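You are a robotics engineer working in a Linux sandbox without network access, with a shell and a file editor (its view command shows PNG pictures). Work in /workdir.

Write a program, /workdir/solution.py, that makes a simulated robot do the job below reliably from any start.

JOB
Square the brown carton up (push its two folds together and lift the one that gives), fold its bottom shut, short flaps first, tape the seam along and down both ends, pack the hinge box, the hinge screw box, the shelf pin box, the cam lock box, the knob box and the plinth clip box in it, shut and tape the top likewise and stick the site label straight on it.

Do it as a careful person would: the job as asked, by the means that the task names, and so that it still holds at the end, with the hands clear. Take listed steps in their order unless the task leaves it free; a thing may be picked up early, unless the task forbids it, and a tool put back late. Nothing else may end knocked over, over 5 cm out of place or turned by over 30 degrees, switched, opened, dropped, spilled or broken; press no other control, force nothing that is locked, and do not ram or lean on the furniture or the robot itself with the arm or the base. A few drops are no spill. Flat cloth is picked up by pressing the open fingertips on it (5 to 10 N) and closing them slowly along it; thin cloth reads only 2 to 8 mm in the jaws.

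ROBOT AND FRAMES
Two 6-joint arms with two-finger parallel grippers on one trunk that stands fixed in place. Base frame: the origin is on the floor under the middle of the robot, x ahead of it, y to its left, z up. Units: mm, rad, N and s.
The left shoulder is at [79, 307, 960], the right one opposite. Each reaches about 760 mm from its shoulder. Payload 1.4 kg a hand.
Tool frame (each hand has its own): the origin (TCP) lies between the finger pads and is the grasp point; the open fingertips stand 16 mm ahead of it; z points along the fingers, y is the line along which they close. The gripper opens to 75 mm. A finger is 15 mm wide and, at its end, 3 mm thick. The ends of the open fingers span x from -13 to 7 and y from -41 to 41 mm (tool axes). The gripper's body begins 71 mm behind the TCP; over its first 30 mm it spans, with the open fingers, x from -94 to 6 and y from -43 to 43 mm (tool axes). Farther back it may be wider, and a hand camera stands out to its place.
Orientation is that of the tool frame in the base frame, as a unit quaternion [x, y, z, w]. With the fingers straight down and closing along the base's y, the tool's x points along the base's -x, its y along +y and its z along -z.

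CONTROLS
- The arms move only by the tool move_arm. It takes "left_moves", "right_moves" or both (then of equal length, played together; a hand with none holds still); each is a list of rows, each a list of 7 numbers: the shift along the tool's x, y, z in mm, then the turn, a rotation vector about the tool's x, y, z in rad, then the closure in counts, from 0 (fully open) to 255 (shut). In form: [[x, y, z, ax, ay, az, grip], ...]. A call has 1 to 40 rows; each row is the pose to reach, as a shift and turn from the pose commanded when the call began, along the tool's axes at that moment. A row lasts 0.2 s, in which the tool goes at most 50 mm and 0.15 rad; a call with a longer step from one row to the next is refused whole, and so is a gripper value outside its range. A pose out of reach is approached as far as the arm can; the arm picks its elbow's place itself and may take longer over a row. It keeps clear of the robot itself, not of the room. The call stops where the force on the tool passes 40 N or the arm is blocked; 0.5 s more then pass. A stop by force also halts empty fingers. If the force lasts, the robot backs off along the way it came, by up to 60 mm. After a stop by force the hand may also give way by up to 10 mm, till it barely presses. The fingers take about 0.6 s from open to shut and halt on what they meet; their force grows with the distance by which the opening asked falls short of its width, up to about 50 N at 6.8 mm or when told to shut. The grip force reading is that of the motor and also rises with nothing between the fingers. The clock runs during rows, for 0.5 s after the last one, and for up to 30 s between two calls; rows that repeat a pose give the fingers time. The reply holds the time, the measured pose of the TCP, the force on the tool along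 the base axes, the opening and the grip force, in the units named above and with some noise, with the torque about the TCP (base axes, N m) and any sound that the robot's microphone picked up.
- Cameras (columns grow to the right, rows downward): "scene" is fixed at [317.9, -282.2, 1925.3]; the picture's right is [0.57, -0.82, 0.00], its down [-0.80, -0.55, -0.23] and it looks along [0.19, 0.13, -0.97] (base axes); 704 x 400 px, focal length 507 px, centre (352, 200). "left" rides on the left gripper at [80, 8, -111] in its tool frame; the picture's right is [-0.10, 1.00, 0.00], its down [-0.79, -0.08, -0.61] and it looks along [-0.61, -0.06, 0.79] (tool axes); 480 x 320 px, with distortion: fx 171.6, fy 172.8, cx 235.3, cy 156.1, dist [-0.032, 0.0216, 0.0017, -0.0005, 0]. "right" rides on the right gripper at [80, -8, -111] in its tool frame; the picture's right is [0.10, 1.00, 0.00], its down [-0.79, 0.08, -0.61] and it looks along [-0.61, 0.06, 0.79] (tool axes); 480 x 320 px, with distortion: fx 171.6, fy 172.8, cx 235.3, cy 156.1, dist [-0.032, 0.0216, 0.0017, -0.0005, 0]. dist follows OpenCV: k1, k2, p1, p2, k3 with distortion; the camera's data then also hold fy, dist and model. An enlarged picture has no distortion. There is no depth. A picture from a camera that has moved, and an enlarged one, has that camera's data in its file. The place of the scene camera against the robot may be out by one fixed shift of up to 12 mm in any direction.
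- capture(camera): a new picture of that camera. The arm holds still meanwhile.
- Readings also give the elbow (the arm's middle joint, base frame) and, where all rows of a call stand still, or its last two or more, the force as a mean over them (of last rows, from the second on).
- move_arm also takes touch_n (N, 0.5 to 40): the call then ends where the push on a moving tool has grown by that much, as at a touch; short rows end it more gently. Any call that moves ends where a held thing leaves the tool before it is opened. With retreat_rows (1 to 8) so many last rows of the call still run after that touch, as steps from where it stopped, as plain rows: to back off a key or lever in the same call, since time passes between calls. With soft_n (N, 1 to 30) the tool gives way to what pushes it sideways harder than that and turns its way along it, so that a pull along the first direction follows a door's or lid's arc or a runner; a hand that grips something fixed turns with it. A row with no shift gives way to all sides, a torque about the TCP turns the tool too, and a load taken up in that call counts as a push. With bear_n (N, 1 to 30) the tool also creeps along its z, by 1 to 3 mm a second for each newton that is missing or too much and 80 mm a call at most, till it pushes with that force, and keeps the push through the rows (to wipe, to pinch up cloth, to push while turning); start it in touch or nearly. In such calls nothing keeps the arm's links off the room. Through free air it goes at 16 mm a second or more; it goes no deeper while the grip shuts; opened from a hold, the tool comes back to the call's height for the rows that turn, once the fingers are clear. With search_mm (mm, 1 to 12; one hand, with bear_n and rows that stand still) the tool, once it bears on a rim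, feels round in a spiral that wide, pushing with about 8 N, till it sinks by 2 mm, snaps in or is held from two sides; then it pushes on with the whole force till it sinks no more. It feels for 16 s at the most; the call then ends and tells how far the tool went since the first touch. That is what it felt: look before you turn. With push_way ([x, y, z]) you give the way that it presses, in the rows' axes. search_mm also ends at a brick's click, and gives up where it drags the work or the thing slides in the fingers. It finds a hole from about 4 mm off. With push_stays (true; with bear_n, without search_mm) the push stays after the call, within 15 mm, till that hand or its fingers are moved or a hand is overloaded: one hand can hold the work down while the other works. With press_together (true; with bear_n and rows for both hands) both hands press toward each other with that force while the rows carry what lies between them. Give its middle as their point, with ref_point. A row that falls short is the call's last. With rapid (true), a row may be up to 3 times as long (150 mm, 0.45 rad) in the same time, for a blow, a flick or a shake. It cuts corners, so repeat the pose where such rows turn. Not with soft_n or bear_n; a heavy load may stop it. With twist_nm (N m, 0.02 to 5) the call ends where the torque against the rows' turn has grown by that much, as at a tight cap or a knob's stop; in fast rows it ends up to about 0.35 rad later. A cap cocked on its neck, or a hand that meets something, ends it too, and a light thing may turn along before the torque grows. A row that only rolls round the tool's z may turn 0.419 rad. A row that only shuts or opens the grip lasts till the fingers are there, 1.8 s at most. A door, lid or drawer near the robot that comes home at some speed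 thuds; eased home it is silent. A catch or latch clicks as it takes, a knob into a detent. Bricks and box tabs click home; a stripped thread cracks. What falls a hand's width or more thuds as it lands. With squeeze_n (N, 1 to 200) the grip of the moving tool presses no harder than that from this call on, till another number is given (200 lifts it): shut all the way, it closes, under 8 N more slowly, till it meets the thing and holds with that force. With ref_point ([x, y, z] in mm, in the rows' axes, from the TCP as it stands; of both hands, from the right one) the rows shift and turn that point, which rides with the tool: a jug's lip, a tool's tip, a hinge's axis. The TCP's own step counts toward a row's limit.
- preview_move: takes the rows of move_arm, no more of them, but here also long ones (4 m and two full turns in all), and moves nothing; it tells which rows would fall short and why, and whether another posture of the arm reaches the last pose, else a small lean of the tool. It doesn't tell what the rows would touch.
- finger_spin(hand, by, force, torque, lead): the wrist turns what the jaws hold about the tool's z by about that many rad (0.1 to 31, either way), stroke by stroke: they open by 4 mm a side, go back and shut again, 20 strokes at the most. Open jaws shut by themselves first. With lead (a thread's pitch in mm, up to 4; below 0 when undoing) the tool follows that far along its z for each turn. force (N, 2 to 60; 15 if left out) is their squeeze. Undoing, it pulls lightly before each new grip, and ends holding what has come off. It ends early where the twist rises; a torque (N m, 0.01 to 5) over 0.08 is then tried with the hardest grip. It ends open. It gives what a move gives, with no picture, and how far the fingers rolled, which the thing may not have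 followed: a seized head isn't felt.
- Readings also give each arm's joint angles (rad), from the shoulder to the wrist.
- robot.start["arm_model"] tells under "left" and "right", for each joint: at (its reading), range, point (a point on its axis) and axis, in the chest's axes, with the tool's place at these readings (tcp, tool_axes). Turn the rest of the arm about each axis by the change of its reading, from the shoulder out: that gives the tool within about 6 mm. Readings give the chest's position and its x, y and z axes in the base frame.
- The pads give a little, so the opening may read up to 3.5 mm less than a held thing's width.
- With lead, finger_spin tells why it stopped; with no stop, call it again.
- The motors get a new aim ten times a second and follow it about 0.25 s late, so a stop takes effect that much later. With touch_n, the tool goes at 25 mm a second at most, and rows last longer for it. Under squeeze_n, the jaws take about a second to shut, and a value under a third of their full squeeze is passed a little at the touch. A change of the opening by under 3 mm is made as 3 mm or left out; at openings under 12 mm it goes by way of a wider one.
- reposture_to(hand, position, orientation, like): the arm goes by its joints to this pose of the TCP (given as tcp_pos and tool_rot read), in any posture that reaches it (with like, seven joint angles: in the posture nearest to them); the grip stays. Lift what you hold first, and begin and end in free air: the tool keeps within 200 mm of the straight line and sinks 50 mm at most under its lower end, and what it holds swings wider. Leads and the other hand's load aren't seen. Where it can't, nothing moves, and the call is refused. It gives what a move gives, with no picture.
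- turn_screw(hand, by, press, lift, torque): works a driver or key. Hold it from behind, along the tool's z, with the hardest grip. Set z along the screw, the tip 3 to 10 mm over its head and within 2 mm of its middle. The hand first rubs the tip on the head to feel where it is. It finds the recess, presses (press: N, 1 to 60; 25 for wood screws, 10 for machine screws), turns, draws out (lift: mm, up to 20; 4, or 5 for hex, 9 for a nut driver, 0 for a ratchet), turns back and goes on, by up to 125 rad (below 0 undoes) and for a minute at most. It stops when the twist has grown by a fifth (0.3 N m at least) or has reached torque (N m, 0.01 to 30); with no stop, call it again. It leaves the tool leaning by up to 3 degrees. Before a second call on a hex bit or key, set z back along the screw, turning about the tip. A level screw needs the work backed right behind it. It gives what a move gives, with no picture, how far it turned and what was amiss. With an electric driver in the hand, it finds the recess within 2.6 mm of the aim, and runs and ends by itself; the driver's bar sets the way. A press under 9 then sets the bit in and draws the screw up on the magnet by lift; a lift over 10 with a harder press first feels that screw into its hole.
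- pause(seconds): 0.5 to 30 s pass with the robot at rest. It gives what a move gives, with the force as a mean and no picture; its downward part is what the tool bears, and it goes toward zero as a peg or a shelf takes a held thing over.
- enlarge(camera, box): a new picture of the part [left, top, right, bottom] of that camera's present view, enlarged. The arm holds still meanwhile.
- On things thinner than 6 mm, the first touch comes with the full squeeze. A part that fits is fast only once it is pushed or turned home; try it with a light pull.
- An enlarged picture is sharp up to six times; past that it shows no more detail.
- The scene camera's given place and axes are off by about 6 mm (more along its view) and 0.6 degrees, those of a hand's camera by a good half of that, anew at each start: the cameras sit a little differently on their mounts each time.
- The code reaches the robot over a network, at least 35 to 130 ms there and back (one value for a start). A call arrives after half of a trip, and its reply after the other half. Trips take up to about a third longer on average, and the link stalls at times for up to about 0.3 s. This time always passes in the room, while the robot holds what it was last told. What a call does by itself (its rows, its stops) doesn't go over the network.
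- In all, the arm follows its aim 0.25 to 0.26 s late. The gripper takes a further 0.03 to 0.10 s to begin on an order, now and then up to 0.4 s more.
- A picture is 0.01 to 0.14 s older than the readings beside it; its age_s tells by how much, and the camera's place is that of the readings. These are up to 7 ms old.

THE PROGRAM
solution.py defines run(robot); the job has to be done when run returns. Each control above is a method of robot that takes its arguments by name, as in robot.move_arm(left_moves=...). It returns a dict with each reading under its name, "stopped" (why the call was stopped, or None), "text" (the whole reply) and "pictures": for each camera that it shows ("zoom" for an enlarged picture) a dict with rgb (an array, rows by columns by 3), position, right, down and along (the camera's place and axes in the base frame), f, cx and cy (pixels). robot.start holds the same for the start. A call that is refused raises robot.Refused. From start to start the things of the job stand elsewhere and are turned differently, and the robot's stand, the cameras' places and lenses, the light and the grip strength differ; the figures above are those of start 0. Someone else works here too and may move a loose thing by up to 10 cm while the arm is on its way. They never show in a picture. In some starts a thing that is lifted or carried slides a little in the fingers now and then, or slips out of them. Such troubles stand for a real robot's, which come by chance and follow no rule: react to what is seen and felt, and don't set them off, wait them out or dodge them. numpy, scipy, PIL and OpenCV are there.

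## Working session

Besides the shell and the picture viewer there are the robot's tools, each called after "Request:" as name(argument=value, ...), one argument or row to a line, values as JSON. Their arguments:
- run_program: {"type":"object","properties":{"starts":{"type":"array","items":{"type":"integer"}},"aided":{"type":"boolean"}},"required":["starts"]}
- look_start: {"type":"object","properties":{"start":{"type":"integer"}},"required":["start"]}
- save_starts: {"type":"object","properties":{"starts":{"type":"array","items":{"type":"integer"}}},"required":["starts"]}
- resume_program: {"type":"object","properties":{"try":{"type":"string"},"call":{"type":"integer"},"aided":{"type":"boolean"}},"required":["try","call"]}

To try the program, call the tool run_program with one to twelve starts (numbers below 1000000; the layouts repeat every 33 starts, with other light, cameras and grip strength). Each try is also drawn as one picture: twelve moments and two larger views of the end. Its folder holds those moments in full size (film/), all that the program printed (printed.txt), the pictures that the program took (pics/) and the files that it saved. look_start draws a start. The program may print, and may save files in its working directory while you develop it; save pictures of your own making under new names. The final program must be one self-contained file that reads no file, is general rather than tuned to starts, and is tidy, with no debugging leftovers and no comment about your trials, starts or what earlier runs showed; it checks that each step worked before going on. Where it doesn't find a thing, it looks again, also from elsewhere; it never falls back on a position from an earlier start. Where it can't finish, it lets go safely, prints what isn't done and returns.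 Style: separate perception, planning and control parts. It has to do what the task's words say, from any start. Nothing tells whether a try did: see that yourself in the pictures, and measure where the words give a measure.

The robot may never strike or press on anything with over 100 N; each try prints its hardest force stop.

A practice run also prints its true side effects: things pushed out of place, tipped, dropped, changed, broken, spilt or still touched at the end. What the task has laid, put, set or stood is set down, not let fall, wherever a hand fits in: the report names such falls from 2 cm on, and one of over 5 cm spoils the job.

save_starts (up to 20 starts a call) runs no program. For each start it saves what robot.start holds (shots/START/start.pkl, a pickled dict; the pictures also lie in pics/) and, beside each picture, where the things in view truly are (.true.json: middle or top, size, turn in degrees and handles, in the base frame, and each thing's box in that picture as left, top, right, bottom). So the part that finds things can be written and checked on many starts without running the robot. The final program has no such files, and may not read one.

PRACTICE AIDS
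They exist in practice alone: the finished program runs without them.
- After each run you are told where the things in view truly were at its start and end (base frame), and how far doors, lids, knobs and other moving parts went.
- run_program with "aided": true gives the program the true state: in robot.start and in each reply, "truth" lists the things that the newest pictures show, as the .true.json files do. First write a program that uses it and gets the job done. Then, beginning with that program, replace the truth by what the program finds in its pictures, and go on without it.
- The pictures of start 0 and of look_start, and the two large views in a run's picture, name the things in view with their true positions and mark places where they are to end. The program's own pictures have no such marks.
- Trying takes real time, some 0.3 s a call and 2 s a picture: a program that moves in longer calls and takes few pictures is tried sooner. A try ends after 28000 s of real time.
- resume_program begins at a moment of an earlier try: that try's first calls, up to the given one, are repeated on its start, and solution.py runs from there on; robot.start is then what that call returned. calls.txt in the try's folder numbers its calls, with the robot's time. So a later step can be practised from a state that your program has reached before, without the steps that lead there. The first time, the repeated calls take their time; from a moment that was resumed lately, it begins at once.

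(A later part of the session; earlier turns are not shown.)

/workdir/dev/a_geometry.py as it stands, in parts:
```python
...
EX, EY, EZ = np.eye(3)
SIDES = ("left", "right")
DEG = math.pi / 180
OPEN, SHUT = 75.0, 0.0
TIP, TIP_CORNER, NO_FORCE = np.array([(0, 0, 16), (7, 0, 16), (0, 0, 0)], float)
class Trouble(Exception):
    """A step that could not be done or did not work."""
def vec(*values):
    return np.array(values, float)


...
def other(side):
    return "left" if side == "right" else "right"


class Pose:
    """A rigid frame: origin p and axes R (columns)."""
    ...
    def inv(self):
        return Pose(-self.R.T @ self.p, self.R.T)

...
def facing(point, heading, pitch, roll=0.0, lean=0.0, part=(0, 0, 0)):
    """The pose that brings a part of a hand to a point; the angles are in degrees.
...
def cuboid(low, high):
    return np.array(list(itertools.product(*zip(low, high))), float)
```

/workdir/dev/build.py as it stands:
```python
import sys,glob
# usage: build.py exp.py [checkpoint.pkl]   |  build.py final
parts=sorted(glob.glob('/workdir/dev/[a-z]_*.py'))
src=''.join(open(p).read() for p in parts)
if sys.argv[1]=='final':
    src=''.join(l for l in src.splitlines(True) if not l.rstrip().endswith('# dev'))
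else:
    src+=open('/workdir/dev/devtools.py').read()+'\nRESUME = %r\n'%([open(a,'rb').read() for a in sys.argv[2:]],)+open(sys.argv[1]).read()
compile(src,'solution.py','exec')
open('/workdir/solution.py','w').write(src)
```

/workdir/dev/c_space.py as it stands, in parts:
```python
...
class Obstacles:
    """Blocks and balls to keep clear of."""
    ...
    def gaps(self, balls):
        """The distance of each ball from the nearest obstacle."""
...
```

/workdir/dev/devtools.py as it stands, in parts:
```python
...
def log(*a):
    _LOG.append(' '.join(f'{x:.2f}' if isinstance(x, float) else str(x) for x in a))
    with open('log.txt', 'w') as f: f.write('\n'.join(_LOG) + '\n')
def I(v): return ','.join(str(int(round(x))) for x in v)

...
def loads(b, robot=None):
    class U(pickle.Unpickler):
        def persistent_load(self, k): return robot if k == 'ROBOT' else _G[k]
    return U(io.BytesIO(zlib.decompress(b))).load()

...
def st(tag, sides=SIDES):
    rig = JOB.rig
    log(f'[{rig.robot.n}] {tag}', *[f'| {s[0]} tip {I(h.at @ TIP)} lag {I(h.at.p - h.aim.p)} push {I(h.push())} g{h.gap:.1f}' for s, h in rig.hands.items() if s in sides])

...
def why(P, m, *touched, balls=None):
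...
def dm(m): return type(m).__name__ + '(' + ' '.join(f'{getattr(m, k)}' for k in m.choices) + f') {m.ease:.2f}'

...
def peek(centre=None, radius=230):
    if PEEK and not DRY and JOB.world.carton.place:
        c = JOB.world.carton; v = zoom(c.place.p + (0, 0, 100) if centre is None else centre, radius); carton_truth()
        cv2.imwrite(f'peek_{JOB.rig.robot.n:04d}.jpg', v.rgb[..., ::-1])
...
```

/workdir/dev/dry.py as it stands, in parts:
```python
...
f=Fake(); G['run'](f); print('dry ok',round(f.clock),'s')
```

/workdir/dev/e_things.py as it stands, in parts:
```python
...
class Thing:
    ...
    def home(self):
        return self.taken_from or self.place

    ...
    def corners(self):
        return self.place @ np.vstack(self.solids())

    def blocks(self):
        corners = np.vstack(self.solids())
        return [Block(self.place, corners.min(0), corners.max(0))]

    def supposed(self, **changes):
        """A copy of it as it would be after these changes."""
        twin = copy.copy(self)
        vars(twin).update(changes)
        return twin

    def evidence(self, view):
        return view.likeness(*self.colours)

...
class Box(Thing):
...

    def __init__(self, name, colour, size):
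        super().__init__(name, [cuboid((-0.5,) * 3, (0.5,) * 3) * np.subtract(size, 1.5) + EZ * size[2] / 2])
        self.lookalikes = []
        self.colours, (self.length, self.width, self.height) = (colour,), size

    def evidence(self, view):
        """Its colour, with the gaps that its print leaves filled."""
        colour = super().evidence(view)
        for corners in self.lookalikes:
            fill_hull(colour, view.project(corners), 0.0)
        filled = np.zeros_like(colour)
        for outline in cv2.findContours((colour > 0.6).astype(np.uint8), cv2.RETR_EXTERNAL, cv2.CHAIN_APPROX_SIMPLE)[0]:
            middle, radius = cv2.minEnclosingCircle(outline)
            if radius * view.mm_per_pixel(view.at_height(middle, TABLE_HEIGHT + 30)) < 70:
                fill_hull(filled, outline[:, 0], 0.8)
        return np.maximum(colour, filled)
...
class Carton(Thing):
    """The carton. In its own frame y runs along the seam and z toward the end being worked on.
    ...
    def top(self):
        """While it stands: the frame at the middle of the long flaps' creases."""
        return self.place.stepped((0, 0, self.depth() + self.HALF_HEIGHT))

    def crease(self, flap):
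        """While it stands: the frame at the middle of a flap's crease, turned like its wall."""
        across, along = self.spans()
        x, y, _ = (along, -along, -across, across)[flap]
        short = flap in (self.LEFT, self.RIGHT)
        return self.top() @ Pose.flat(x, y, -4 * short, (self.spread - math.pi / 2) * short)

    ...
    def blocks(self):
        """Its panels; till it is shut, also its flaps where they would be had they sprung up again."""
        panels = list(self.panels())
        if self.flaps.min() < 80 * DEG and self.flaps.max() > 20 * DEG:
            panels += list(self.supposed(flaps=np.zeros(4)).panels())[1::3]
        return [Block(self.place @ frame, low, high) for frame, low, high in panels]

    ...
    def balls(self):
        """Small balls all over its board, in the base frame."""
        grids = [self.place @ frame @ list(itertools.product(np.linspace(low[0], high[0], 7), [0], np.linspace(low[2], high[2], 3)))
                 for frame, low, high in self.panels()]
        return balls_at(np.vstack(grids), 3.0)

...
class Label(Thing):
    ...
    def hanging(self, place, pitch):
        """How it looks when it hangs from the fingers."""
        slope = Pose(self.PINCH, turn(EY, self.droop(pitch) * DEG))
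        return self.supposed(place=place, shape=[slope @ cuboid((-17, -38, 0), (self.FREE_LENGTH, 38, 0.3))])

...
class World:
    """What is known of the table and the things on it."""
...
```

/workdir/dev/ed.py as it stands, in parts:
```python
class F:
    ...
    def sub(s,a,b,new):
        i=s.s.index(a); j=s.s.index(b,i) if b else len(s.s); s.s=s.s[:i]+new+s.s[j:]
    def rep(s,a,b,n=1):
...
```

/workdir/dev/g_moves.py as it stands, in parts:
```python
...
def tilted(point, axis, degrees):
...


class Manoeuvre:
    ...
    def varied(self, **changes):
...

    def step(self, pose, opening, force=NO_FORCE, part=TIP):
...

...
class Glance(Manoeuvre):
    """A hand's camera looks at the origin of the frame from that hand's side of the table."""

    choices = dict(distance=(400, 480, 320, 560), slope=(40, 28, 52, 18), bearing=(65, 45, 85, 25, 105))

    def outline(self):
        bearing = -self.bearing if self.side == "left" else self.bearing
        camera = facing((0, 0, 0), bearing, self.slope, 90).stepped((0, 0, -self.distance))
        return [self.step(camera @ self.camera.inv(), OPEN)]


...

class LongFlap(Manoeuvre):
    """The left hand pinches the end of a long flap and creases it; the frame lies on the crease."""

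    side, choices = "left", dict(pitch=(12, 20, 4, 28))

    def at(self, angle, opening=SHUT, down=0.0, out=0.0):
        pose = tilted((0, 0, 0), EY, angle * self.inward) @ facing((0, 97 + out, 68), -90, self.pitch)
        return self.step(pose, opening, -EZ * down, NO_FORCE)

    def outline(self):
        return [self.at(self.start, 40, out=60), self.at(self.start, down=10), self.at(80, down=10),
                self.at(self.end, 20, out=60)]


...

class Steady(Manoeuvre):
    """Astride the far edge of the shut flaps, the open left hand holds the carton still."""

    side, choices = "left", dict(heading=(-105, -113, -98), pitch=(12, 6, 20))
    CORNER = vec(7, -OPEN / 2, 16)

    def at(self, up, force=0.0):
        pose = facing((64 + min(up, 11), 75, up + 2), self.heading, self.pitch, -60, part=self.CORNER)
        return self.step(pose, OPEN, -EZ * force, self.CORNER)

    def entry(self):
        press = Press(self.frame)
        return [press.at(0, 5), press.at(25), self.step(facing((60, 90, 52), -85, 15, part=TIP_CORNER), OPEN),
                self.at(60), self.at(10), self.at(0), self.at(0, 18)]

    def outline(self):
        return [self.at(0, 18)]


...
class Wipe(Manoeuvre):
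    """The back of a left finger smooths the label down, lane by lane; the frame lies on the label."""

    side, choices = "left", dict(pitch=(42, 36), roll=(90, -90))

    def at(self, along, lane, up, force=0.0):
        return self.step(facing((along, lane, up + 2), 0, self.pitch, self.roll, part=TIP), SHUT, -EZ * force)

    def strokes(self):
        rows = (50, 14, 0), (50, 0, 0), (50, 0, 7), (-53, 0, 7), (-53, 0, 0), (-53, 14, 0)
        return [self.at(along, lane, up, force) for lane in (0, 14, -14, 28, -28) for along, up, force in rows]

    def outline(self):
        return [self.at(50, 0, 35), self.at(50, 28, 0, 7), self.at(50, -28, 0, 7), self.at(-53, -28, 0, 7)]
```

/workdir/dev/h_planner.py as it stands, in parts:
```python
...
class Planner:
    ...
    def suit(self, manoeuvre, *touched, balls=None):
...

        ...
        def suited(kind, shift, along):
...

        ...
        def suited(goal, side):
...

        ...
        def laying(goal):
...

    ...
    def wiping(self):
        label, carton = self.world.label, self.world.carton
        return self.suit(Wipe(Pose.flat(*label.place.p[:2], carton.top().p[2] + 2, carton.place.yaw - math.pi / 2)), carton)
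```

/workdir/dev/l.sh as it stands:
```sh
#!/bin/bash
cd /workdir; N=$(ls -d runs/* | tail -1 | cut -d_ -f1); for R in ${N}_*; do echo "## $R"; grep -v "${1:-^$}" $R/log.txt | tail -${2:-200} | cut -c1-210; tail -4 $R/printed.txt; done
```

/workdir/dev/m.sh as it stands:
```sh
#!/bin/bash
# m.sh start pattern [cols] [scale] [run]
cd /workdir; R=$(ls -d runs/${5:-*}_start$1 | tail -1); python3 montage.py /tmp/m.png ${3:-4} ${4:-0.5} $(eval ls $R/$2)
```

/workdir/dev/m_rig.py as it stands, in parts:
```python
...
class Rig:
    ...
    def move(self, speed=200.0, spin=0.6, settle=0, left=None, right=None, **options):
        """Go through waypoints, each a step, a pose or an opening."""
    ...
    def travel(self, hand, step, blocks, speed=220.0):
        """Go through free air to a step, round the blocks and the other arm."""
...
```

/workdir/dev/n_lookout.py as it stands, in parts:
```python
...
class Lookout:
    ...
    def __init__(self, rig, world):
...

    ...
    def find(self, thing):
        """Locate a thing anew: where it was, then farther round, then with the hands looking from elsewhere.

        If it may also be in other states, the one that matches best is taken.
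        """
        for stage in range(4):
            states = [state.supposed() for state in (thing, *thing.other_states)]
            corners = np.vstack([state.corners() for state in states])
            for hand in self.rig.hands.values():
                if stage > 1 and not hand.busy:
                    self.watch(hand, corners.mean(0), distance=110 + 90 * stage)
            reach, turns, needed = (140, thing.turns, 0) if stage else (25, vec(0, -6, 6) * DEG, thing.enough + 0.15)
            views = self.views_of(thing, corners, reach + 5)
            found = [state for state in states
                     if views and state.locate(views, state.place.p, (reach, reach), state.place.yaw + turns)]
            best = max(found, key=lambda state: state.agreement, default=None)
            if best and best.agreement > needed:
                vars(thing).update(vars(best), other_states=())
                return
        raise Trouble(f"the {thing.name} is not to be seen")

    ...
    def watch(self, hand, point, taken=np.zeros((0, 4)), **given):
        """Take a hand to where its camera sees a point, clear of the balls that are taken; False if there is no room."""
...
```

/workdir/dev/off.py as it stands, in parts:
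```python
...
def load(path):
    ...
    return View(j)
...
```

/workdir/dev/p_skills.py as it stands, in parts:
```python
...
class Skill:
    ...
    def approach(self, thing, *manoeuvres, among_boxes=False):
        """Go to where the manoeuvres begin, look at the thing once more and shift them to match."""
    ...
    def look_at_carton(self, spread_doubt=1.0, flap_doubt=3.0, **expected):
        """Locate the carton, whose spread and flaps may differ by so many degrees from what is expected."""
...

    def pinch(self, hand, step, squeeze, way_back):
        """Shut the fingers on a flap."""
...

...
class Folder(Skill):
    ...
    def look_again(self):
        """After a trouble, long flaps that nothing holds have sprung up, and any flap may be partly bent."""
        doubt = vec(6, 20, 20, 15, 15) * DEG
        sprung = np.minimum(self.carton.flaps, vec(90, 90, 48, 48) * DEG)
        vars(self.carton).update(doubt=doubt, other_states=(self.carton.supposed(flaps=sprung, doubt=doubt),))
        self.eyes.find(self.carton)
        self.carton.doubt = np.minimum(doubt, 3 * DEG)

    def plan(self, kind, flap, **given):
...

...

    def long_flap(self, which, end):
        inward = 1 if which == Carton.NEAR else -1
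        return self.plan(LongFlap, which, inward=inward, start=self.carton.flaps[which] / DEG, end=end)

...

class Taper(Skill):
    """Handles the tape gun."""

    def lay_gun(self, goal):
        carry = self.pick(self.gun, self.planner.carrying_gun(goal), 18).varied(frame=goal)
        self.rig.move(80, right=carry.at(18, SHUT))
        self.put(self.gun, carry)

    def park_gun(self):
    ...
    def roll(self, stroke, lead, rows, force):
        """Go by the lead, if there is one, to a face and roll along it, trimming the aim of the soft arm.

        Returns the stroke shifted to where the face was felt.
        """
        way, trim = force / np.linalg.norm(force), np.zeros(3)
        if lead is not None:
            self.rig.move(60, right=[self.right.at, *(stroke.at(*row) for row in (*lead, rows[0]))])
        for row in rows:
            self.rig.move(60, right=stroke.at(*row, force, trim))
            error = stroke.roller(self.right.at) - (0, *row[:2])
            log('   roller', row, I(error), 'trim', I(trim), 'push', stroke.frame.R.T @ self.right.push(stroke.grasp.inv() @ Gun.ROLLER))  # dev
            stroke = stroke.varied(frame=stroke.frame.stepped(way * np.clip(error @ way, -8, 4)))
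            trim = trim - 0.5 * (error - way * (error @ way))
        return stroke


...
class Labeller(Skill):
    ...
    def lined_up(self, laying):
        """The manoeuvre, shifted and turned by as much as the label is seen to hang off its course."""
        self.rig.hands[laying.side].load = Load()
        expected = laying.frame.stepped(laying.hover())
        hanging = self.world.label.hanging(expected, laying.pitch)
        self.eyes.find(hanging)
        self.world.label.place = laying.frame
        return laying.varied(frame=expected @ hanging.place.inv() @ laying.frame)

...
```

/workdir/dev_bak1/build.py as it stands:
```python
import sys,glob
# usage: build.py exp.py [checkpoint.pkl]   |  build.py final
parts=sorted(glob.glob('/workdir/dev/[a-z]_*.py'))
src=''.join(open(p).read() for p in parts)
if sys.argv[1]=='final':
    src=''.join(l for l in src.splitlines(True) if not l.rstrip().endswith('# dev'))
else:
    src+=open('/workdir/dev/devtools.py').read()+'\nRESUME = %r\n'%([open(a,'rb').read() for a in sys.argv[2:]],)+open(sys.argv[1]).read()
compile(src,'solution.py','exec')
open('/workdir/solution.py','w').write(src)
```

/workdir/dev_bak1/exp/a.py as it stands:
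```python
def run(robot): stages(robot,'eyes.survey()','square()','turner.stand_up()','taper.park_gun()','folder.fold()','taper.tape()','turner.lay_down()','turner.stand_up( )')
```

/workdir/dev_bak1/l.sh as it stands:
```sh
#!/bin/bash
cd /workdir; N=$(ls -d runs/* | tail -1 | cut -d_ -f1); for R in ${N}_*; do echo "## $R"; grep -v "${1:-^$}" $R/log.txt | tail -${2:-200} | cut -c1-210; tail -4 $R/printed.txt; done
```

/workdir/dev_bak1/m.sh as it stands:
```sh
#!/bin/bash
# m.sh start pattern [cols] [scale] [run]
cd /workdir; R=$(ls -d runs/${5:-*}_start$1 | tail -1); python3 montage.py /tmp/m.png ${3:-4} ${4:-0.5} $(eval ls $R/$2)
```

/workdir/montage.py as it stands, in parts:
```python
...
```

```bash
cd /workdir/dev && cat ed.py && cat > /tmp/e.py <<'EOF'
exec(open('/workdir/dev/ed.py').read())
with F('e_things.py') as f:
    f.sub('    def __init__(self, name, colour, size):', '    def evidence(self, view):\n        """Its colour, with', '''    def __init__(self, name, colour, size):
        super().__init__(name)
        self.colours, self.lookalikes = (colour,), []
        self.length, self.width, self.height = size

    @property
    def other_states(self):
        """It may have rolled over."""
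        return [self.supposed(width=self.height, height=self.width)]

    def solids(self):
        half = vec(self.length, self.width, self.height) / 2 - 0.75
        return [cuboid(-half, half) + EZ * self.height / 2]

''')
with F('n_lookout.py') as f:
    f.rep("best = max(found, key=lambda state: state.agreement, default=None)", "best = max(found, key=lambda state: state.agreement + 0.03 * (state is states[0]), default=None)")
with F('g_moves.py') as f:
    f.sub('class LongFlap(', 'class Steady(', '''class FarFlap(Manoeuvre):
    """The left hand pinches the end of the far flap and creases it; the frame lies on the crease."""

    side, choices = "left", dict(pitch=(12, 20, 4, 28))
    inward, end = -1, 38

    def at(self, angle, opening=SHUT, down=0.0, out=0.0):
        pose = tilted((0, 0, 0), EY, angle * self.inward) @ facing((0, 97 + out, 68), -90, self.pitch)
        return self.step(pose, opening, -EZ * down, NO_FORCE)

    def bending(self, start, end):
        return [self.at(angle, down=10) for angle in np.linspace(start, end, 7)]

    def outline(self):
        return [self.at(self.start, 40, out=60), self.at(self.start, down=10), self.at(80, down=10),
                self.at(self.end, 20, out=60)]


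class NearFlap(FarFlap):
    """The same for the near flap, with the hand level so that its heel passes the creased far flap."""

    choices = dict(pitch=(1, 5))
    inward, end = 1, 72


class Clasp(Manoeuvre):
    """The open right hand comes down on the long flaps, one fingertip on each."""

    choices = dict(pitch=(90, 84, 78, 72), roll=(90, -90), along=(-45, -70))

    def at(self, up, force=0.0, opening=OPEN):
        pose = facing((min(up, 48) / 6, self.along, up + 2), 0, self.pitch - up / 10, self.roll, part=TIP)
        return self.step(pose, opening, -EZ * force)

    def outline(self):
        return [self.at(100), self.at(48), self.at(0, 19, 45)]


class Press(Manoeuvre):
    """The left hand presses both long flaps shut."""

    side = "left"

    def at(self, up, force=0.0):
        return self.step(facing((0, 72, up + 2), -75, 20, part=TIP_CORNER), 40, -EZ * force, TIP_CORNER)

    def outline(self):
        return [self.at(40), self.at(0), self.at(0, 18)]


''')
with F('p_skills.py') as f:
    f.sub('    def long_flap(self, which, end):', 'class Taper(', '''    def long_flap(self, kind, which):
        return self.plan(kind, which, start=self.carton.flaps[which] / DEG)

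    def crease_far_flap(self):
        """Where the right flap can't be overbent, the right hand keeps it down till the far flap reaches over it."""
        flap = self.long_flap(FarFlap, Carton.FAR)
        if self.carton.other_end_shut:
            hold, flap = self.approach(self.carton, self.plan(HoldDown, Carton.RIGHT), flap)
            self.take_flap(flap)
            self.rig.move(60, settle=1, right=[hold.at(35), hold.at(0, 4)])
            self.rig.move(80, left=flap.bending(flap.start, 45))
            st('far 45'); peek()  # dev
            self.rig.move(100, right=[hold.at(0), hold.at(100)])
            self.finish_crease(flap, 45)
        else:
            self.eyes.watch(self.right, self.carton.top().p)
            flap, = self.approach(self.carton, flap)
            self.take_flap(flap)
            self.finish_crease(flap, flap.start)

    def take_flap(self, flap):
        self.rig.move(100, left=flap.at(flap.start, 40))
        self.pinch(self.left, flap.at(flap.start), 35, flap.outline()[:1])
        self.rig.move(80, left=flap.at(flap.start, down=10))

    def finish_crease(self, flap, angle):
        self.rig.move(80, settle=3, left=flap.bending(angle, 80))
        st('80', ['left']); peek()  # dev
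        self.rig.move(80, left=[flap.at(each, down=down) for each, down in ((70, 8), (60, 5), (50, 2), (40, 0))])
        self.rig.move(100, left=[20.0, 20.0, flap.outline()[-1]])
        self.carton.flaps[[Carton.RIGHT, Carton.FAR]] = 84 * DEG, 40 * DEG
        self.look_at_carton(3, (3, 3, 10, 10))

    def shut(self):
        """Bring both long flaps down; the left hand stays pressing them."""
        if self.carton.flaps[2:].min() > 72 * DEG:
            press, = self.approach(self.carton, Press(self.carton.top()))
            self.rig.move(100, settle=1, left=press.outline())
        else:
            clasp, press = self.clasp(), Press(self.carton.top())
            self.rig.travel(self.left, press.at(40), self.world.blocks())
            self.rig.move(100, settle=1, left=press.outline()[1:], right=[clasp.at(0, force, 45) for force in (19, 0)])
            self.rig.move(right=clasp.at(60, 0, 45))
        self.left.busy, self.right.busy = True, False
        st('pressed', ['left']); log('   press', press.frame.inv() @ self.left.at @ TIP_CORNER); peek()  # dev
        if (press.frame.inv() @ self.left.at @ TIP_CORNER)[2] > 10:
            raise Trouble("the long flaps do not lie flat")

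    def clasp(self):
        """The right hand takes both long flaps down and holds them flat; the left one helps if they stand high."""
        clasp = self.planner.suit(Clasp(self.carton.top()), self.carton)
        if self.carton.flaps[2:].min() > 46 * DEG:
            clasp, = self.approach(self.carton, clasp)
            self.rig.move(60, right=[clasp.at(*row) for row in ((48, 0), (30, 6), (17, 12))])
        else:
            clasp = self.hand_over(*self.approach(self.carton, clasp, self.long_flap(NearFlap, Carton.NEAR)))
        self.rig.move(60, settle=1, right=clasp.at(0, 19, 45))
        st('flat')  # dev
        self.right.busy = True
        escapes = (90, 90, 45, 90), (90, 90, 90, 45), (90, 90, 45, 45)
        self.carton.other_states = [self.carton.supposed(flaps=vec(*angles) * DEG) for angles in escapes]
        self.look_at_carton(3, 2, flaps=np.full(4, math.pi / 2))
        if self.carton.flaps[2:].min() < 72 * DEG:
            raise Trouble("a long flap got away")
        return clasp

    def hand_over(self, clasp, flap):
        """The left hand folds the near flap and lets go when the right hand bears on both long flaps."""
        self.take_flap(flap)
        self.rig.move(80, left=flap.bending(flap.start, flap.end))
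        self.left.busy, self.carton.flaps[Carton.NEAR] = True, flap.end * DEG
        self.look_at_carton(3, 2)
        clasp, self.left.busy = clasp.varied(frame=self.carton.top()), False
        self.rig.travel(self.right, clasp.at(100), self.world.blocks())
        self.rig.move(60, settle=2, right=[clasp.at(*row) for row in ((48, 0), (32, 6), (17, 8))])
        st('clasp'); peek()  # dev
        self.rig.move(100, left=[flap.at(flap.end), 20.0, flap.outline()[-1]], right=clasp.at(17, 14))
        return clasp


''')
    f.rep("vec(90, 90, 48, 48)", "vec(90, 90, 51, 51)")
with F('dry.py') as f: pass
EOF
python3 /tmp/e.py; grep -o "src=src.replace.*" dry.py
```

```text
class F:
    def __init__(s,n): s.n='/workdir/dev/'+n; s.s=open(s.n).read()
    def __enter__(s): return s
    def __exit__(s,t,*a):
        if t is None: open(s.n,'w').write(s.s)
    def sub(s,a,b,new):
        i=s.s.index(a); j=s.s.index(b,i) if b else len(s.s); s.s=s.s[:i]+new+s.s[j:]
    def rep(s,a,b,n=1):
        assert s.s.count(a)>=1 and (n==0 or s.s.count(a)==n),(s.s.count(a),a); s.s=s.s.replace(a,b)
src=src.replace('if not 7 < flat - self.span() < 32','if 0').replace('if self.span() < 380','if 0').replace('[2] - 2) > 12','[2] - 2) > 1200'); exec(compile(src,'/workdir/solution.py','exec'),G)
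```

```bash
cd /workdir/dev && sed -i "s/.replace('\[2\] - 2) > 12','\[2\] - 2) > 1200')/.replace('TIP_CORNER)[2] > 10','TIP_CORNER)[2] > 1000')/" dry.py && python3 build.py exp/a.py && export OMP_NUM_THREADS=1 && timeout 500 python3 dry.py 3 | tail -22 | cut -c1-150 && python3 build.py exp/a.py ../runs/069_start4/cp_19.pkl
```

```text
plan RightFlap(75) 1.00 LeftFlap(42 -85) 1.00
plan Straddle(80) 0.97
plan Straddle(80) 1.00
plan HoldDown(8 92) 0.94 FarFlap(12) 1.00
plan Clasp(90 90 -45) 1.00 NearFlap(5) 1.00
plan GunHold(105) 1.00
plan Stroke() 1.00
plan Steady(-105 12) 1.00
plan GunCarry(55) 0.86
plan LabelGrasp(35) 1.00
plan LabelLaying(25) 1.00
plan Wipe(42 90) -5.77
TROUBLE 344 the hands have no room to work on the carton
Trying again, since the hands have no room to work on the carton.
plan Wipe(42 90) -5.77
TROUBLE 347 the hands have no room to work on the carton
Trying again, since the hands have no room to work on the carton.
plan Wipe(42 90) -5.77
TROUBLE 350 the hands have no room to work on the carton
GAVE UP 353 the hands have no room to work on the carton
Stopped, since the hands have no room to work on the carton. Not done: smooth the label down, take the hands away.
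dry ok 746 s
```

Request:
resume_program(
  try="069_start4",
  call=513,
  aided=true,
)

```text
start 4: the program ran to its end; ended at 1008 s after 175 calls; force stops 0; side effects: none; picture: runs/071_start4/film.png
truly, at the start (base frame, mm): brown carton middle [477.0, -218.0, 742.0], turned -90.0 degrees; hinge box middle [575.0, 232.0, 758.0], turned 59.0 degrees; brown carton inside top [432.0, -218.0, 828.0], turned -90.0 degrees; hinge screw box middle [467.0, 20.0, 756.0], turned 159.0 degrees; shelf pin box middle [348.0, 40.0, 754.0], turned 98.0 degrees; cam lock box middle [464.0, 226.0, 757.0], turned 9.0 degrees; knob box middle [354.0, 206.0, 759.0], turned 80.0 degrees; plinth clip box middle [454.0, 121.0, 757.0], turned -38.0 degrees; site label middle [616.0, 72.0, 815.0], turned -103.0 degrees; brown carton left bottom flap middle [387.0, -183.0, 749.0], turned to 0.0 degrees (shut 90.0, open 0.0); brown carton front bottom flap middle [383.0, -218.0, 742.0], turned to 0.0 degrees (shut 90.0, open 0.0); brown carton left wall middle [477.0, -183.0, 749.0], turned to 2.0 degrees (shut 90.0, open 0.0); brown carton back bottom flap middle [383.0, -388.0, 752.0], turned to 0.0 degrees (shut 90.0, open 0.0); brown carton back wall middle [477.0, -388.0, 752.0], turned to 178.0 degrees (shut 90.0, open 0.0); brown carton left top flap middle [567.0, -183.0, 749.0], turned to 0.0 degrees (shut 90.0, open 0.0); brown carton front top flap middle [570.0, -218.0, 742.0], turned to 0.0 degrees (shut 90.0, open 0.0)
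truly, at the end (base frame, mm): brown carton middle [540.0, -244.0, 792.0], turned -70.0 degrees; site label middle [419.0, -287.0, 846.0], turned -161.0 degrees; brown carton left top flap middle [432.0, -201.0, 839.0], turned to 90.0 degrees (shut 90.0, open 0.0); brown carton left wall middle [417.0, -161.0, 792.0], turned to 89.6 degrees (shut 90.0, open 0.0); brown carton back top flap middle [418.0, -290.0, 843.0], turned to 90.2 degrees (shut 90.0, open 0.0); brown carton back wall middle [378.0, -305.0, 792.0], turned to 90.4 degrees (shut 90.0, open 0.0); brown carton front top flap middle [500.0, -259.0, 843.0], turned to 90.3 degrees (shut 90.0, open 0.0); brown carton left bottom flap middle [432.0, -201.0, 745.0], turned to 89.7 degrees (shut 90.0, open 0.0); brown carton right top flap middle [486.0, -349.0, 839.0], turned to 90.0 degrees (shut 90.0, open 0.0); brown carton right wall middle [501.0, -389.0, 792.0], turned to 89.6 degrees (shut 90.0, open 0.0); brown carton front bottom flap middle [500.0, -259.0, 742.0], turned to 90.0 degrees (shut 90.0, open 0.0); label feeder middle [641.0, 66.0, 777.0], turned -103.0 degrees
truly, parts that move: brown carton left bottom flap turns from 90 (shut) to 0 (open) degrees: 0 at the start, 0 to 89.7 on the way, 89.7 at the end; brown carton front bottom flap turns from 90 (shut) to 0 (open) degrees: 0 at the start, 0 to 90 on the way, 90 at the end; brown carton left wall turns from 90 (shut) to 0 (open) degrees: 2 at the start, 2 to 89.6 on the way, 89.6 at the end; brown carton back bottom flap turns from 90 (shut) to 0 (open) degrees: 0 at the start, 0 to 90 on the way, 90 at the end; brown carton back wall turns from 90 (shut) to 0 (open) degrees: 178 at the start, 90.4 to 178 on the way, 90.4 at the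 end; brown carton left top flap turns from 90 (shut) to 0 (open) degrees: 0 at the start, 0 to 90.1 on the way, 90 at the end; brown carton front top flap turns from 90 (shut) to 0 (open) degrees: 0 at the start, 0 to 90.3 on the way, 90.3 at the end; brown carton right top flap turns from 90 (shut) to 0 (open) degrees: 84.5 at the start, 84.4 to 90 on the way, 90 at the end
Trying again, since the site label is not to be seen.
Trying again, since the hands have no room to work on the carton.
Trying again, since the hands have no room to work on the carton.
Stopped, since the hands have no room to work on the carton. Not done: smooth the label down, take the hands away.
```

```bash
cd /workdir && dev/l.sh 'roller\|truth' | head -70; dev/m.sh 4 'saw_*.jpg | tail -14 | head -9' 2 0.5
```

```text
## runs/071_start4

plan Clasp(90 90 -45) 1.00 NearFlap(5) 1.00
[518]  saw carton by srl [0.33, 0.87, 0.88, 0.87] at 461,-272/21 moved 0,-1/0.2 spread 93 flaps 85,82,0,38
[525]  saw carton by srl [0.37, 0.86, 0.85, 0.86] at 460,-271/20 moved -1,1/-0.3 spread 90 flaps 84,81,71,35
[527] clasp | l tip 409,-214,856 lag 19,-28,86 push -2,6,-8 g3.1 | r tip 492,-312,865 lag 21,5,27 push -1,0,-9 g74.9
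[530] flat | l tip 390,-158,854 lag -1,-7,-7 push -1,7,2 g19.9 | r tip 486,-314,840 lag 31,9,48 push -1,0,-17 g45.8
[533]  saw carton by srl [0.41, 0.8, 0.81, 0.8] at 461,-274/20 moved 1,-3/0.0 spread 90 flaps 90,90,91,90
[533]  saw carton by srl [0.38, 0.74, 0.76, 0.74] at 462,-277/20 moved 2,-6/0.1 spread 93 flaps 90,90,46,90
[533]  saw carton by srl [0.34, 0.79, 0.79, 0.8] at 461,-274/20 moved 1,-3/-0.0 spread 90 flaps 90,90,91,45
[533]  saw carton by srl [0.35, 0.74, 0.74, 0.74] at 462,-277/20 moved 2,-6/0.1 spread 93 flaps 90,90,46,45
[536] pressed | l tip 432,-211,840 lag 74,-110,160 push -3,5,-14 g39.9
   press [-6.6 71.1 -7.6]
plan GunHold(105) 1.00
[541]  saw tape gun by srl [0.47, 0.86, 0.86, 0.86] at 410,-552/34 moved 0,0/-0.1
[544] lifted | r tip 387,-591,820 lag -11,-1,-20 push 0,0,1 g21.7
plan Stroke() 1.00
[548]  saw carton by sl [0.32, 0.78, 0.79, 0.8] at 461,-271/20 moved 0,2/-0.0 spread 91 flaps 90,90,92,90
plan Steady(-105 12) 1.00
   !! 550 heard: rip
   !! 552 heard: rip
   !! 554 heard: rip
   !! 556 heard: rip
   !! 558 heard: rip
   !! 559 heard: rip
   !! 560 heard: rip
   !! 561 heard: rip
   !! 562 heard: rip
   !! 564 heard: rip
   !! 565 heard: rip
   !! 566 heard: rip
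   !! 567 heard: rip
   !! 568 heard: rip
   !! 569 the left forearm leant on something, up to 5 N
   !! 570 heard: rip
   !! 572 heard: rip
   !! 574 heard: rip
   !! 575 heard: snap
[583]  saw tape gun by sr [0.47, 0.87, 0.87, 0.87] at 411,-553/34 moved 0,0/0.1
[585]  saw carton by sl [0.39, 0.78, 0.77, 0.77] at 461,-271/20 moved 0,0/0.1 spread 91 flaps 90,90,90,90
   tape left 1.00 31,32,34,37
   tape right 1.00 35,36,37,43
== checkpoint 20 call 594 t931 -> return_gun
plan GunCarry(75) 1.00
[598]  saw tape gun by srl [0.45, 0.78, 0.79, 0.78] at 411,-553/35 moved 0,-1/1.0
[601] lifted | r tip 374,-601,767 lag -11,3,-15 push 0,0,1 g21.7
[607]  saw tape gun by srl [0.47, 0.9, 0.9, 0.91] at 503,-592/12 moved -1,-4/-0.6
== checkpoint 21 call 608 t944 -> stick
plan LabelGrasp(15) 1.00
[612]  saw site label by srl [0.62, 0.86, 0.86, 0.86] at 618,77/-12 moved 0,0/0.2
[615] lifted | l tip 577,70,906 lag -1,-8,-10 push -3,1,2 g0.3
plan LabelLaying(25) 1.00
[619]  saw carton by srl [0.29, 0.72, 0.72, 0.72] at 461,-273/21 moved 0,-1/0.2 spread 90 flaps 90,90,90,90
[620]  saw site label by s [0.14, 0.56, 0.56, 0.52] at 434,-296/-66 moved 5,10/3.4
[621]  saw site label by s [0.36, 0.07, 0.05, 0.0] FAILED
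[624]  saw site label by sr [0.36, 0.32, 0.28, 0.24] FAILED
[627]  saw site label by sr [0.34, 0.4, 0.37, 0.24] FAILED
TROUBLE 627 the site label is not to be seen
[636]  saw site label by srl [0.6, 0.81, 0.8, 0.8] at 617,79/-13 moved -1,2/-0.2
[639]  saw site label by srl [0.6, 0.81, 0.81, 0.81] at 617,79/-13 moved 0,0/-0.0
plan LabelGrasp(15) 1.00
[643]  saw site label by srl [0.61, 0.84, 0.84, 0.84] at 617,79/-13 moved 0,0/0.0
[646] lifted | l tip 577,74,906 lag 0,-7,-9 push -4,1,2 g0.3
plan LabelLaying(25) 1.00
[650]  saw carton by srl [0.33, 0.69, 0.69, 0.69] at 461,-274/20 moved 0,-1/-0.4 spread 93 flaps 90,90,90,90
[652]  saw site label by sr [0.32, 0.61, 0.63, 0.63] at 433,-316/-70 moved 5,-9/0.3
[654]  saw site label by sr [0.35, 0.41, 0.59, 0.18] at 432,-317/-69 moved 4,-10/0.4
[655] laid | l tip 397,-255,858 lag -2,-7,-1 push -5,9,5 g0.3
== checkpoint 22 call 658 t990 -> smooth
[661]  saw site label by srl [0.65, 0.69, 0.69, 0.69] at 422,-288/-71 moved 1,0/-0.8
```

View /tmp/m.png

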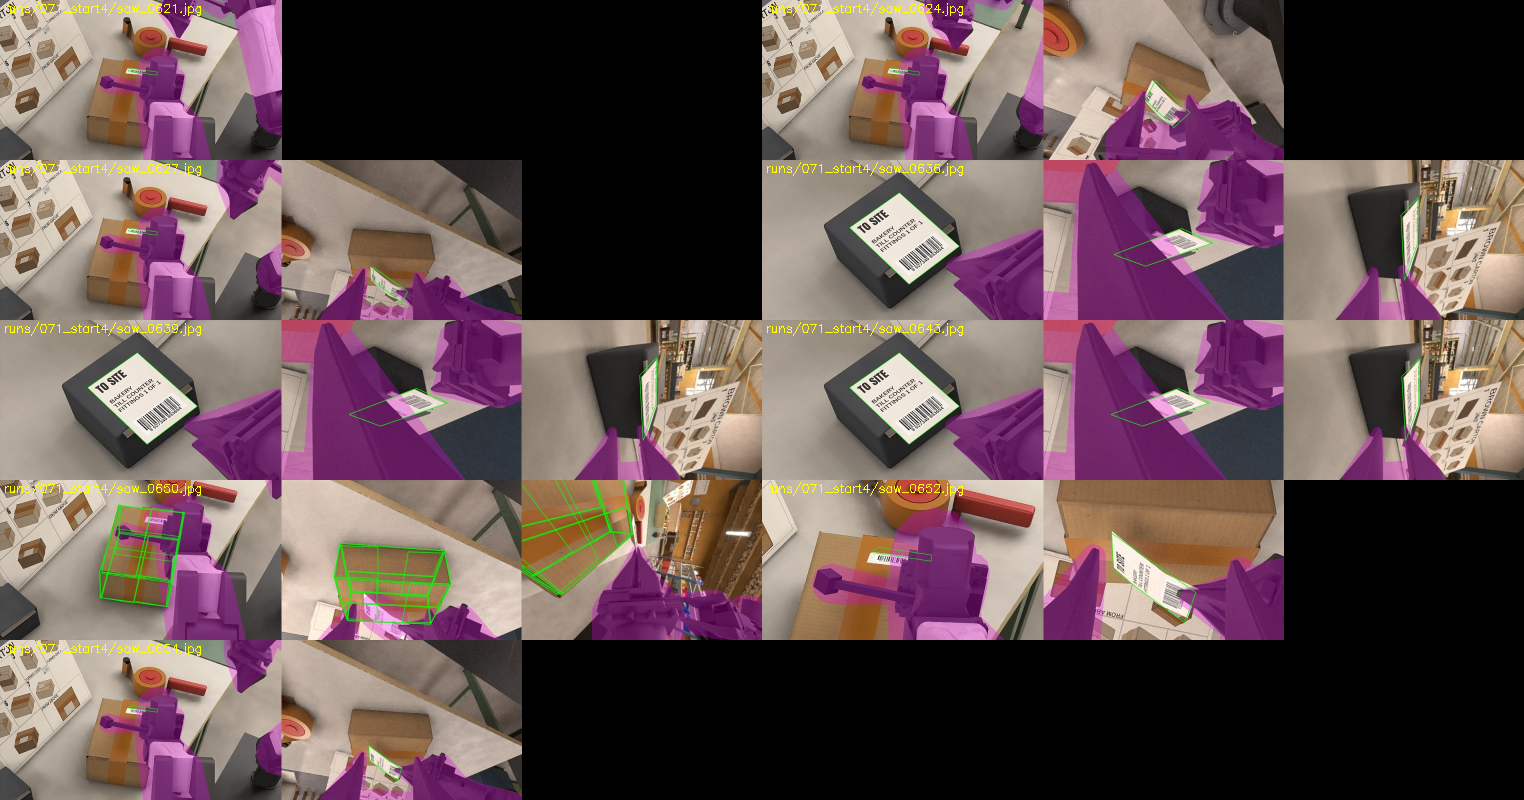

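```bash
cd /workdir; export OMP_NUM_THREADS=1; cat > /tmp/q.py <<'EOF'
exec(open('/workdir/dev/off.py').read()); exec(open('/workdir/dev/devtools.py').read())
n,job=loads(open(f'/workdir/runs/071_start4/cp_22.pkl','rb').read())
P=job.planner; c=job.world.carton
w=P.wiping(); print(dm(w),why(P,w,c), I(job.world.label.home.p))
for p in (42,36,30): 
  for r in (90,-90):
    m=P.suit(Wipe(w.frame,pitch=p,roll=r),c,job.world.label); print(dm(m),why(P,m,c,job.world.label))
for side in SIDES:
  for b in (110,90,70):
    print(side,b,[round(float(Glance(Pose(c.top()@(-42,0,60)),side=side,camera=job.eyes.seats[side],distance=d,slope=s,bearing=b).suited(P.arms,Obstacles(job.world.blocks())).ease),1) for d in (240,300,360) for s in (30,42,54)])
for s in range(20):
    j=json.load(open(glob.glob(f'/workdir/shots/{s}/pics/*scene.json')[0])); print(I(j['position']),end='  ')
EOF
python3 /tmp/q.py; grep -n "def facing" -A12 dev/a_geometry.py; sed -n '/^def search_shape/,$p' dev/d_vision.py
```

```text
Wipe(36 90) -1.18 step1 aim 618,77,737
Wipe(42 90) -5.77 step0 joints None
Wipe(42 -90) -5.77 step0 joints None
Wipe(36 90) -1.18 step1 aim
Wipe(36 -90) -5.77 step0 joints None
Wipe(30 90) 1.00 step1 joints -58,73,44,3,-10,96
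Wipe(30 -90) -2.09 step1 joints None
left 110 [-5.8, -5.8, -5.8, -5.8, -5.8, -5.8, -5.8, -5.8, -5.8]
left 90 [-5.8, -5.8, -5.8, -5.8, -5.8, -5.8, -5.8, -5.8, -5.8]
left 70 [-5.8, -5.8, -5.8, -5.8, -5.8, -5.8, -5.8, -5.8, -5.8]
right 110 [-1.4, 0.3, 0.8, -3.3, -2.0, -1.3, -5.8, -5.8, -5.8]
right 90 [0.6, 0.8, 0.8, -1.4, -1.2, -1.2, -2.9, -2.6, -2.6]
right 70 [1.0, 1.0, 0.8, 0.7, 0.4, -1.1, -1.2, -1.6, -2.2]
318,-282,1925  256,-322,1759  240,-48,1916  360,218,1840  100,479,1671  70,-522,2147  237,-347,1845  235,-231,1811  231,197,1806  -119,-901,1425  266,-168,1919  106,-111,2222  75,170,2193  53,-167,2153  276,235,1812  244,-94,1860  115,-434,1822  110,-374,1818  54,-8,1750  186,-538,2140  112:def facing(point, heading, pitch, roll=0.0, lean=0.0, part=(0, 0, 0)):
113-    """The pose that brings a part of a hand to a point; the angles are in degrees.
114-
115-    At pitch 90 the fingers point down, at roll 0 the camera is underneath, and the lean is a last
116-    turn about the x axis.
117-    """
118-    level = Pose.aimed(point, EX, -EZ).R @ turn(EZ, roll * DEG)
119-    axes = turn(EX, lean * DEG) @ turn(EZ, heading * DEG) @ turn(EY, pitch * DEG) @ level
120-    return Pose(point, axes).stepped(np.negative(part))
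121-
122-
123-def ring(radius, count=12):
124-    angles = np.arange(count) * 2 * math.pi / count
def search_shape(sights, solids, centre, half, yaws, step):
    """Scored level frames, best first, at which the solids cover much evidence and have little round them."""
    span = int(np.linalg.norm(np.vstack(solids)[:, :2], axis=1).max() / step) + 5
    scores = []
    for height, outlines in layers(solids):
        points = plane_grid(Pose(centre + EZ * height), np.add(half, span * step), step)
        votes = voters = 0
        for view, evidence in sights:
            pixels = view.project(points)
            seen = 1 - sample(view.hidden, pixels, 1.0)
            votes, voters = votes + seen * (sample(evidence, pixels) - 0.4), voters + seen
        votes = votes / np.maximum(voters, max(1.0, len(sights) / 3))
        scores.append([])
        for yaw in yaws:
            inside = np.zeros((2 * span + 1,) * 2, np.float32)
            for outline in outlines:
                fill_hull(inside, outline @ turn(EZ, yaw)[:2, :2].T / step + span)
            around = cv2.dilate(inside, np.ones((7, 7), np.uint8)) - inside
            kernel = inside / max(inside.sum(), 1) - 0.5 * around / max(around.sum(), 1)
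            scores[-1].append(cv2.filter2D(votes, -1, kernel, borderType=cv2.BORDER_CONSTANT)[span:-span, span:-span])
    found = []
    for yaw, table in zip(yaws, np.mean(scores, 0)):
        _, score, _, place = cv2.minMaxLoc(table)
        shift = (place - (vec(*table.shape[::-1]) - 1) / 2) * step
        found.append((score, Pose.flat(*(centre[:2] + shift), centre[2], yaw)))
    return sorted(found, key=lambda entry: -entry[0])


class Marks:
    """Points along the outline of convex solids, and where the evidence ends near each of them."""

    def __init__(self, view, evidence, solids, reach, spacing):
        self.view = view
        corners = np.vstack(solids)
        pixels, cover = view.project(corners), np.zeros_like(view.hidden)
        ends, shares, first = [(0, 1)], [0.5], 0
        for solid in solids:
            own = pixels[first:first + len(solid)]
            fill_hull(cover, own)
            hull = cv2.convexHull(own.astype(np.float32), returnPoints=False)[:, 0] + first
            for a, b in zip(hull, np.roll(hull, -1)):
                length = np.linalg.norm(pixels[b] - pixels[a]) * view.mm_per_pixel(corners[a])
                count = min(round(length / spacing), 60)
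                ends += [(a, b)] * count
                shares += [(k + 0.5) / count for k in range(count)]
            first += len(solid)
        self.ends, self.shares = np.array(ends), np.array(shares)[:, None]
        points = self.points(corners)
        along = pixels[self.ends[:, 1]] - pixels[self.ends[:, 0]]
        normals = along[:, ::-1] * (1, -1) / (np.linalg.norm(along, axis=1, keepdims=True) + 1e-9)
        marks, scale = view.project(points), view.mm_per_pixel(points)[:, None]
        offsets = np.arange(-reach - 4, reach + 4.1, 0.5)
        lines = marks[:, None] + (normals / scale)[:, None] * offsets[:, None]
        covered = sample(view.hidden, lines, 1.0) > 0.1
        keep = (sample(cover, (marks + 2.5 * normals)[None])[0] < 0.5) & (scale[:, 0] * view.f[0] > 40)
        keep &= ~covered[:, np.abs(offsets) <= 3].any(1) & (np.arange(len(keep)) > 0)
        falls = -ndimage.gaussian_filter1d(sample(evidence, lines), 2.5, axis=1, order=1) * 6.3
        falls[ndimage.maximum_filter1d(covered, 9, axis=1)] = 0
        peaks = falls * (falls == ndimage.maximum_filter1d(falls, 5, axis=1))
        best = np.argmax(peaks * (1 - 0.5 * np.abs(offsets) / (reach + 2)), axis=1)[keep]
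        crest = np.maximum(falls[keep] - 0.7 * falls[keep, best, None], 1e-9) * (np.abs(offsets - offsets[best, None]) < 3)
        self.ends, self.shares, self.normals = self.ends[keep], self.shares[keep], (normals * scale)[keep]
        self.found = np.sum(lines[keep] * crest[..., None], 1) / crest.sum(1, keepdims=True)
        self.strong = falls[keep, best] > 0.25

    def points(self, corners):
        return corners[self.ends[:, 0]] * (1 - self.shares) + corners[self.ends[:, 1]] * self.shares

    def misses(self, corners):
        """How many millimetres the outline of these corners lies outside each clear edge."""
        return np.sum((self.view.project(self.points(corners)) - self.found) * self.normals, 1)[self.strong]


Fit = collections.namedtuple("Fit", "values agreement spread")


def fit_shape(sights, solids_of, values, leeway, reaches=(10, 5, 3), spacing=8.0):
    """Adjust a shape's values till its outline lies on the evidence in each (view, evidence) pair.

    The fit tells the share of the visible outline that agrees, and how well each value is known.
    """
    start = values = np.array(values, float)
    leeway = np.array(leeway, float)
    for reach in reaches:
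        solids = solids_of(values)
        marks = [Marks(view, evidence, solids, reach, spacing) for view, evidence in sights]

        def misses(trial):
            corners = np.vstack(solids_of(trial))
            return np.concatenate([mark.misses(corners) for mark in marks])

        missed = misses(values)
        slopes = np.column_stack([misses(values + nudge) - missed for nudge in np.diag(leeway) / 100]) * 100
        step, knowledge = robust_step(slopes, missed, (values - start) / leeway, max(1.0, reach / 4))
        values = values + step * leeway
    agreeing = np.sum(np.abs(misses(values)) < 2.5) / max(sum(len(mark.strong) for mark in marks), 12)
    return Fit(values, agreeing, np.sqrt(np.diag(np.linalg.inv(knowledge))) * leeway)


def robust_step(slopes, misses, strays, tolerance):
    """The step that removes the misses, outliers aside, and keeps the values near their prior."""
    step = np.zeros(len(strays))
    for widening in (4, 2, 1, 1):
        weights = 0.25 / (1 + ((misses + slopes @ step) / (tolerance * widening)) ** 2)
        knowledge = slopes.T @ (slopes * weights[:, None]) + np.eye(len(step))
        step = -np.linalg.solve(knowledge, slopes.T @ (weights * misses) + strays)
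    return step, knowledge
```

```bash
cd /workdir/dev && cat > /tmp/e.py <<'EOF'
exec(open('/workdir/dev/ed.py').read())
with F('g_moves.py') as f:
    f.rep("slope=(40, 28, 52, 18), bearing=(65, 45, 85, 25, 105))", "slope=(40, 28, 52, 18), bearing=(65, 45, 85, 25, 105), roll=(90, -90))")
    f.rep("bearing, self.slope, 90).stepped", "bearing, self.slope, self.roll).stepped")
    f.rep('''The back of a left finger smooths the label down, lane by lane; the frame lies on the label."""

    side, choices = "left", dict(pitch=(42, 36), roll=(90, -90))''','''The back of a right finger smooths the label down, lane by lane; the frame lies on the label."""

    choices = dict(pitch=(42, 48, 36), roll=(90, -90))''')
    f.rep("rows = (50, 14, 0), (50, 0, 0), (50, 0, 7), (-53, 0, 7), (-53, 0, 0), (-53, 14, 0)", "rows = (50, 20, 0), (50, 0, 0), (50, 0, 7), (-53, 0, 7), (-53, 0, 0), (-53, 20, 0)")
with F('h_planner.py') as f:
    f.rep("carton.place.yaw - math.pi / 2)), carton)", "carton.place.yaw + math.pi / 2)), carton)")
with F('e_things.py') as f:
    f.rep("return self.supposed(place=place, shape=[slope @ cuboid((-17, -38, 0), (self.FREE_LENGTH, 38, 0.3))])", "return self.supposed(place=place, enough=0.35, shape=[slope @ cuboid((-17, -38, 0), (self.FREE_LENGTH, 38, 0.3))])")
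with F('p_skills.py') as f:
    f.rep('''        self.eyes.find(hanging)
''','''        self.eyes.watch(self.rig.hands[other(laying.side)], hanging.corners().mean(0), distance=250, slope=42, bearing=90)
        self.eyes.find(hanging)
''')
    f.rep('''            log('   roller', row,''','''            log('   roller', row, 'arms', round(Obstacles(World.STAND[:1], self.left.balls()).gaps(self.right.balls()[:-12]).min()),''')
EOF
python3 /tmp/e.py; sed -i 's/gaps(self.right.balls()\[:-12\])/gaps(self.right.balls()[:-9])/' p_skills.py; export OMP_NUM_THREADS=1; cat > /tmp/q.py <<'EOF'
exec(open('/workdir/dev/off.py').read()); exec(open('/workdir/dev/devtools.py').read())
n,job=loads(open(f'/workdir/runs/071_start4/cp_22.pkl','rb').read())
P=job.planner; c=job.world.carton
w=P.wiping(); print(dm(w),why(P,w,c), I(job.world.label.home.p))
for side in SIDES:
  for b in (90,70):
    print(side,b,[dm(Glance(Pose(c.top()@(-42,0,60)),side=side,camera=job.eyes.seats[side],distance=d,slope=42,bearing=b).suited(P.arms,Obstacles(job.world.blocks()))) for d in (250,300)])
EOF
python3 /tmp/q.py; python3 build.py exp/a.py ../runs/071_start4/cp_21.pkl
```

```text
Wipe(42 90) -1.03 step3 joints None 618,77,737
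left 90 ['Glance(250 42 90 90) -5.77', 'Glance(300 42 90 90) -5.77']
left 70 ['Glance(250 42 70 90) -5.77', 'Glance(300 42 70 90) -5.77']
right 90 ['Glance(250 42 90 90) 0.64', 'Glance(300 42 90 90) -1.21']
right 70 ['Glance(250 42 70 90) 1.00', 'Glance(300 42 70 90) 0.40']
```

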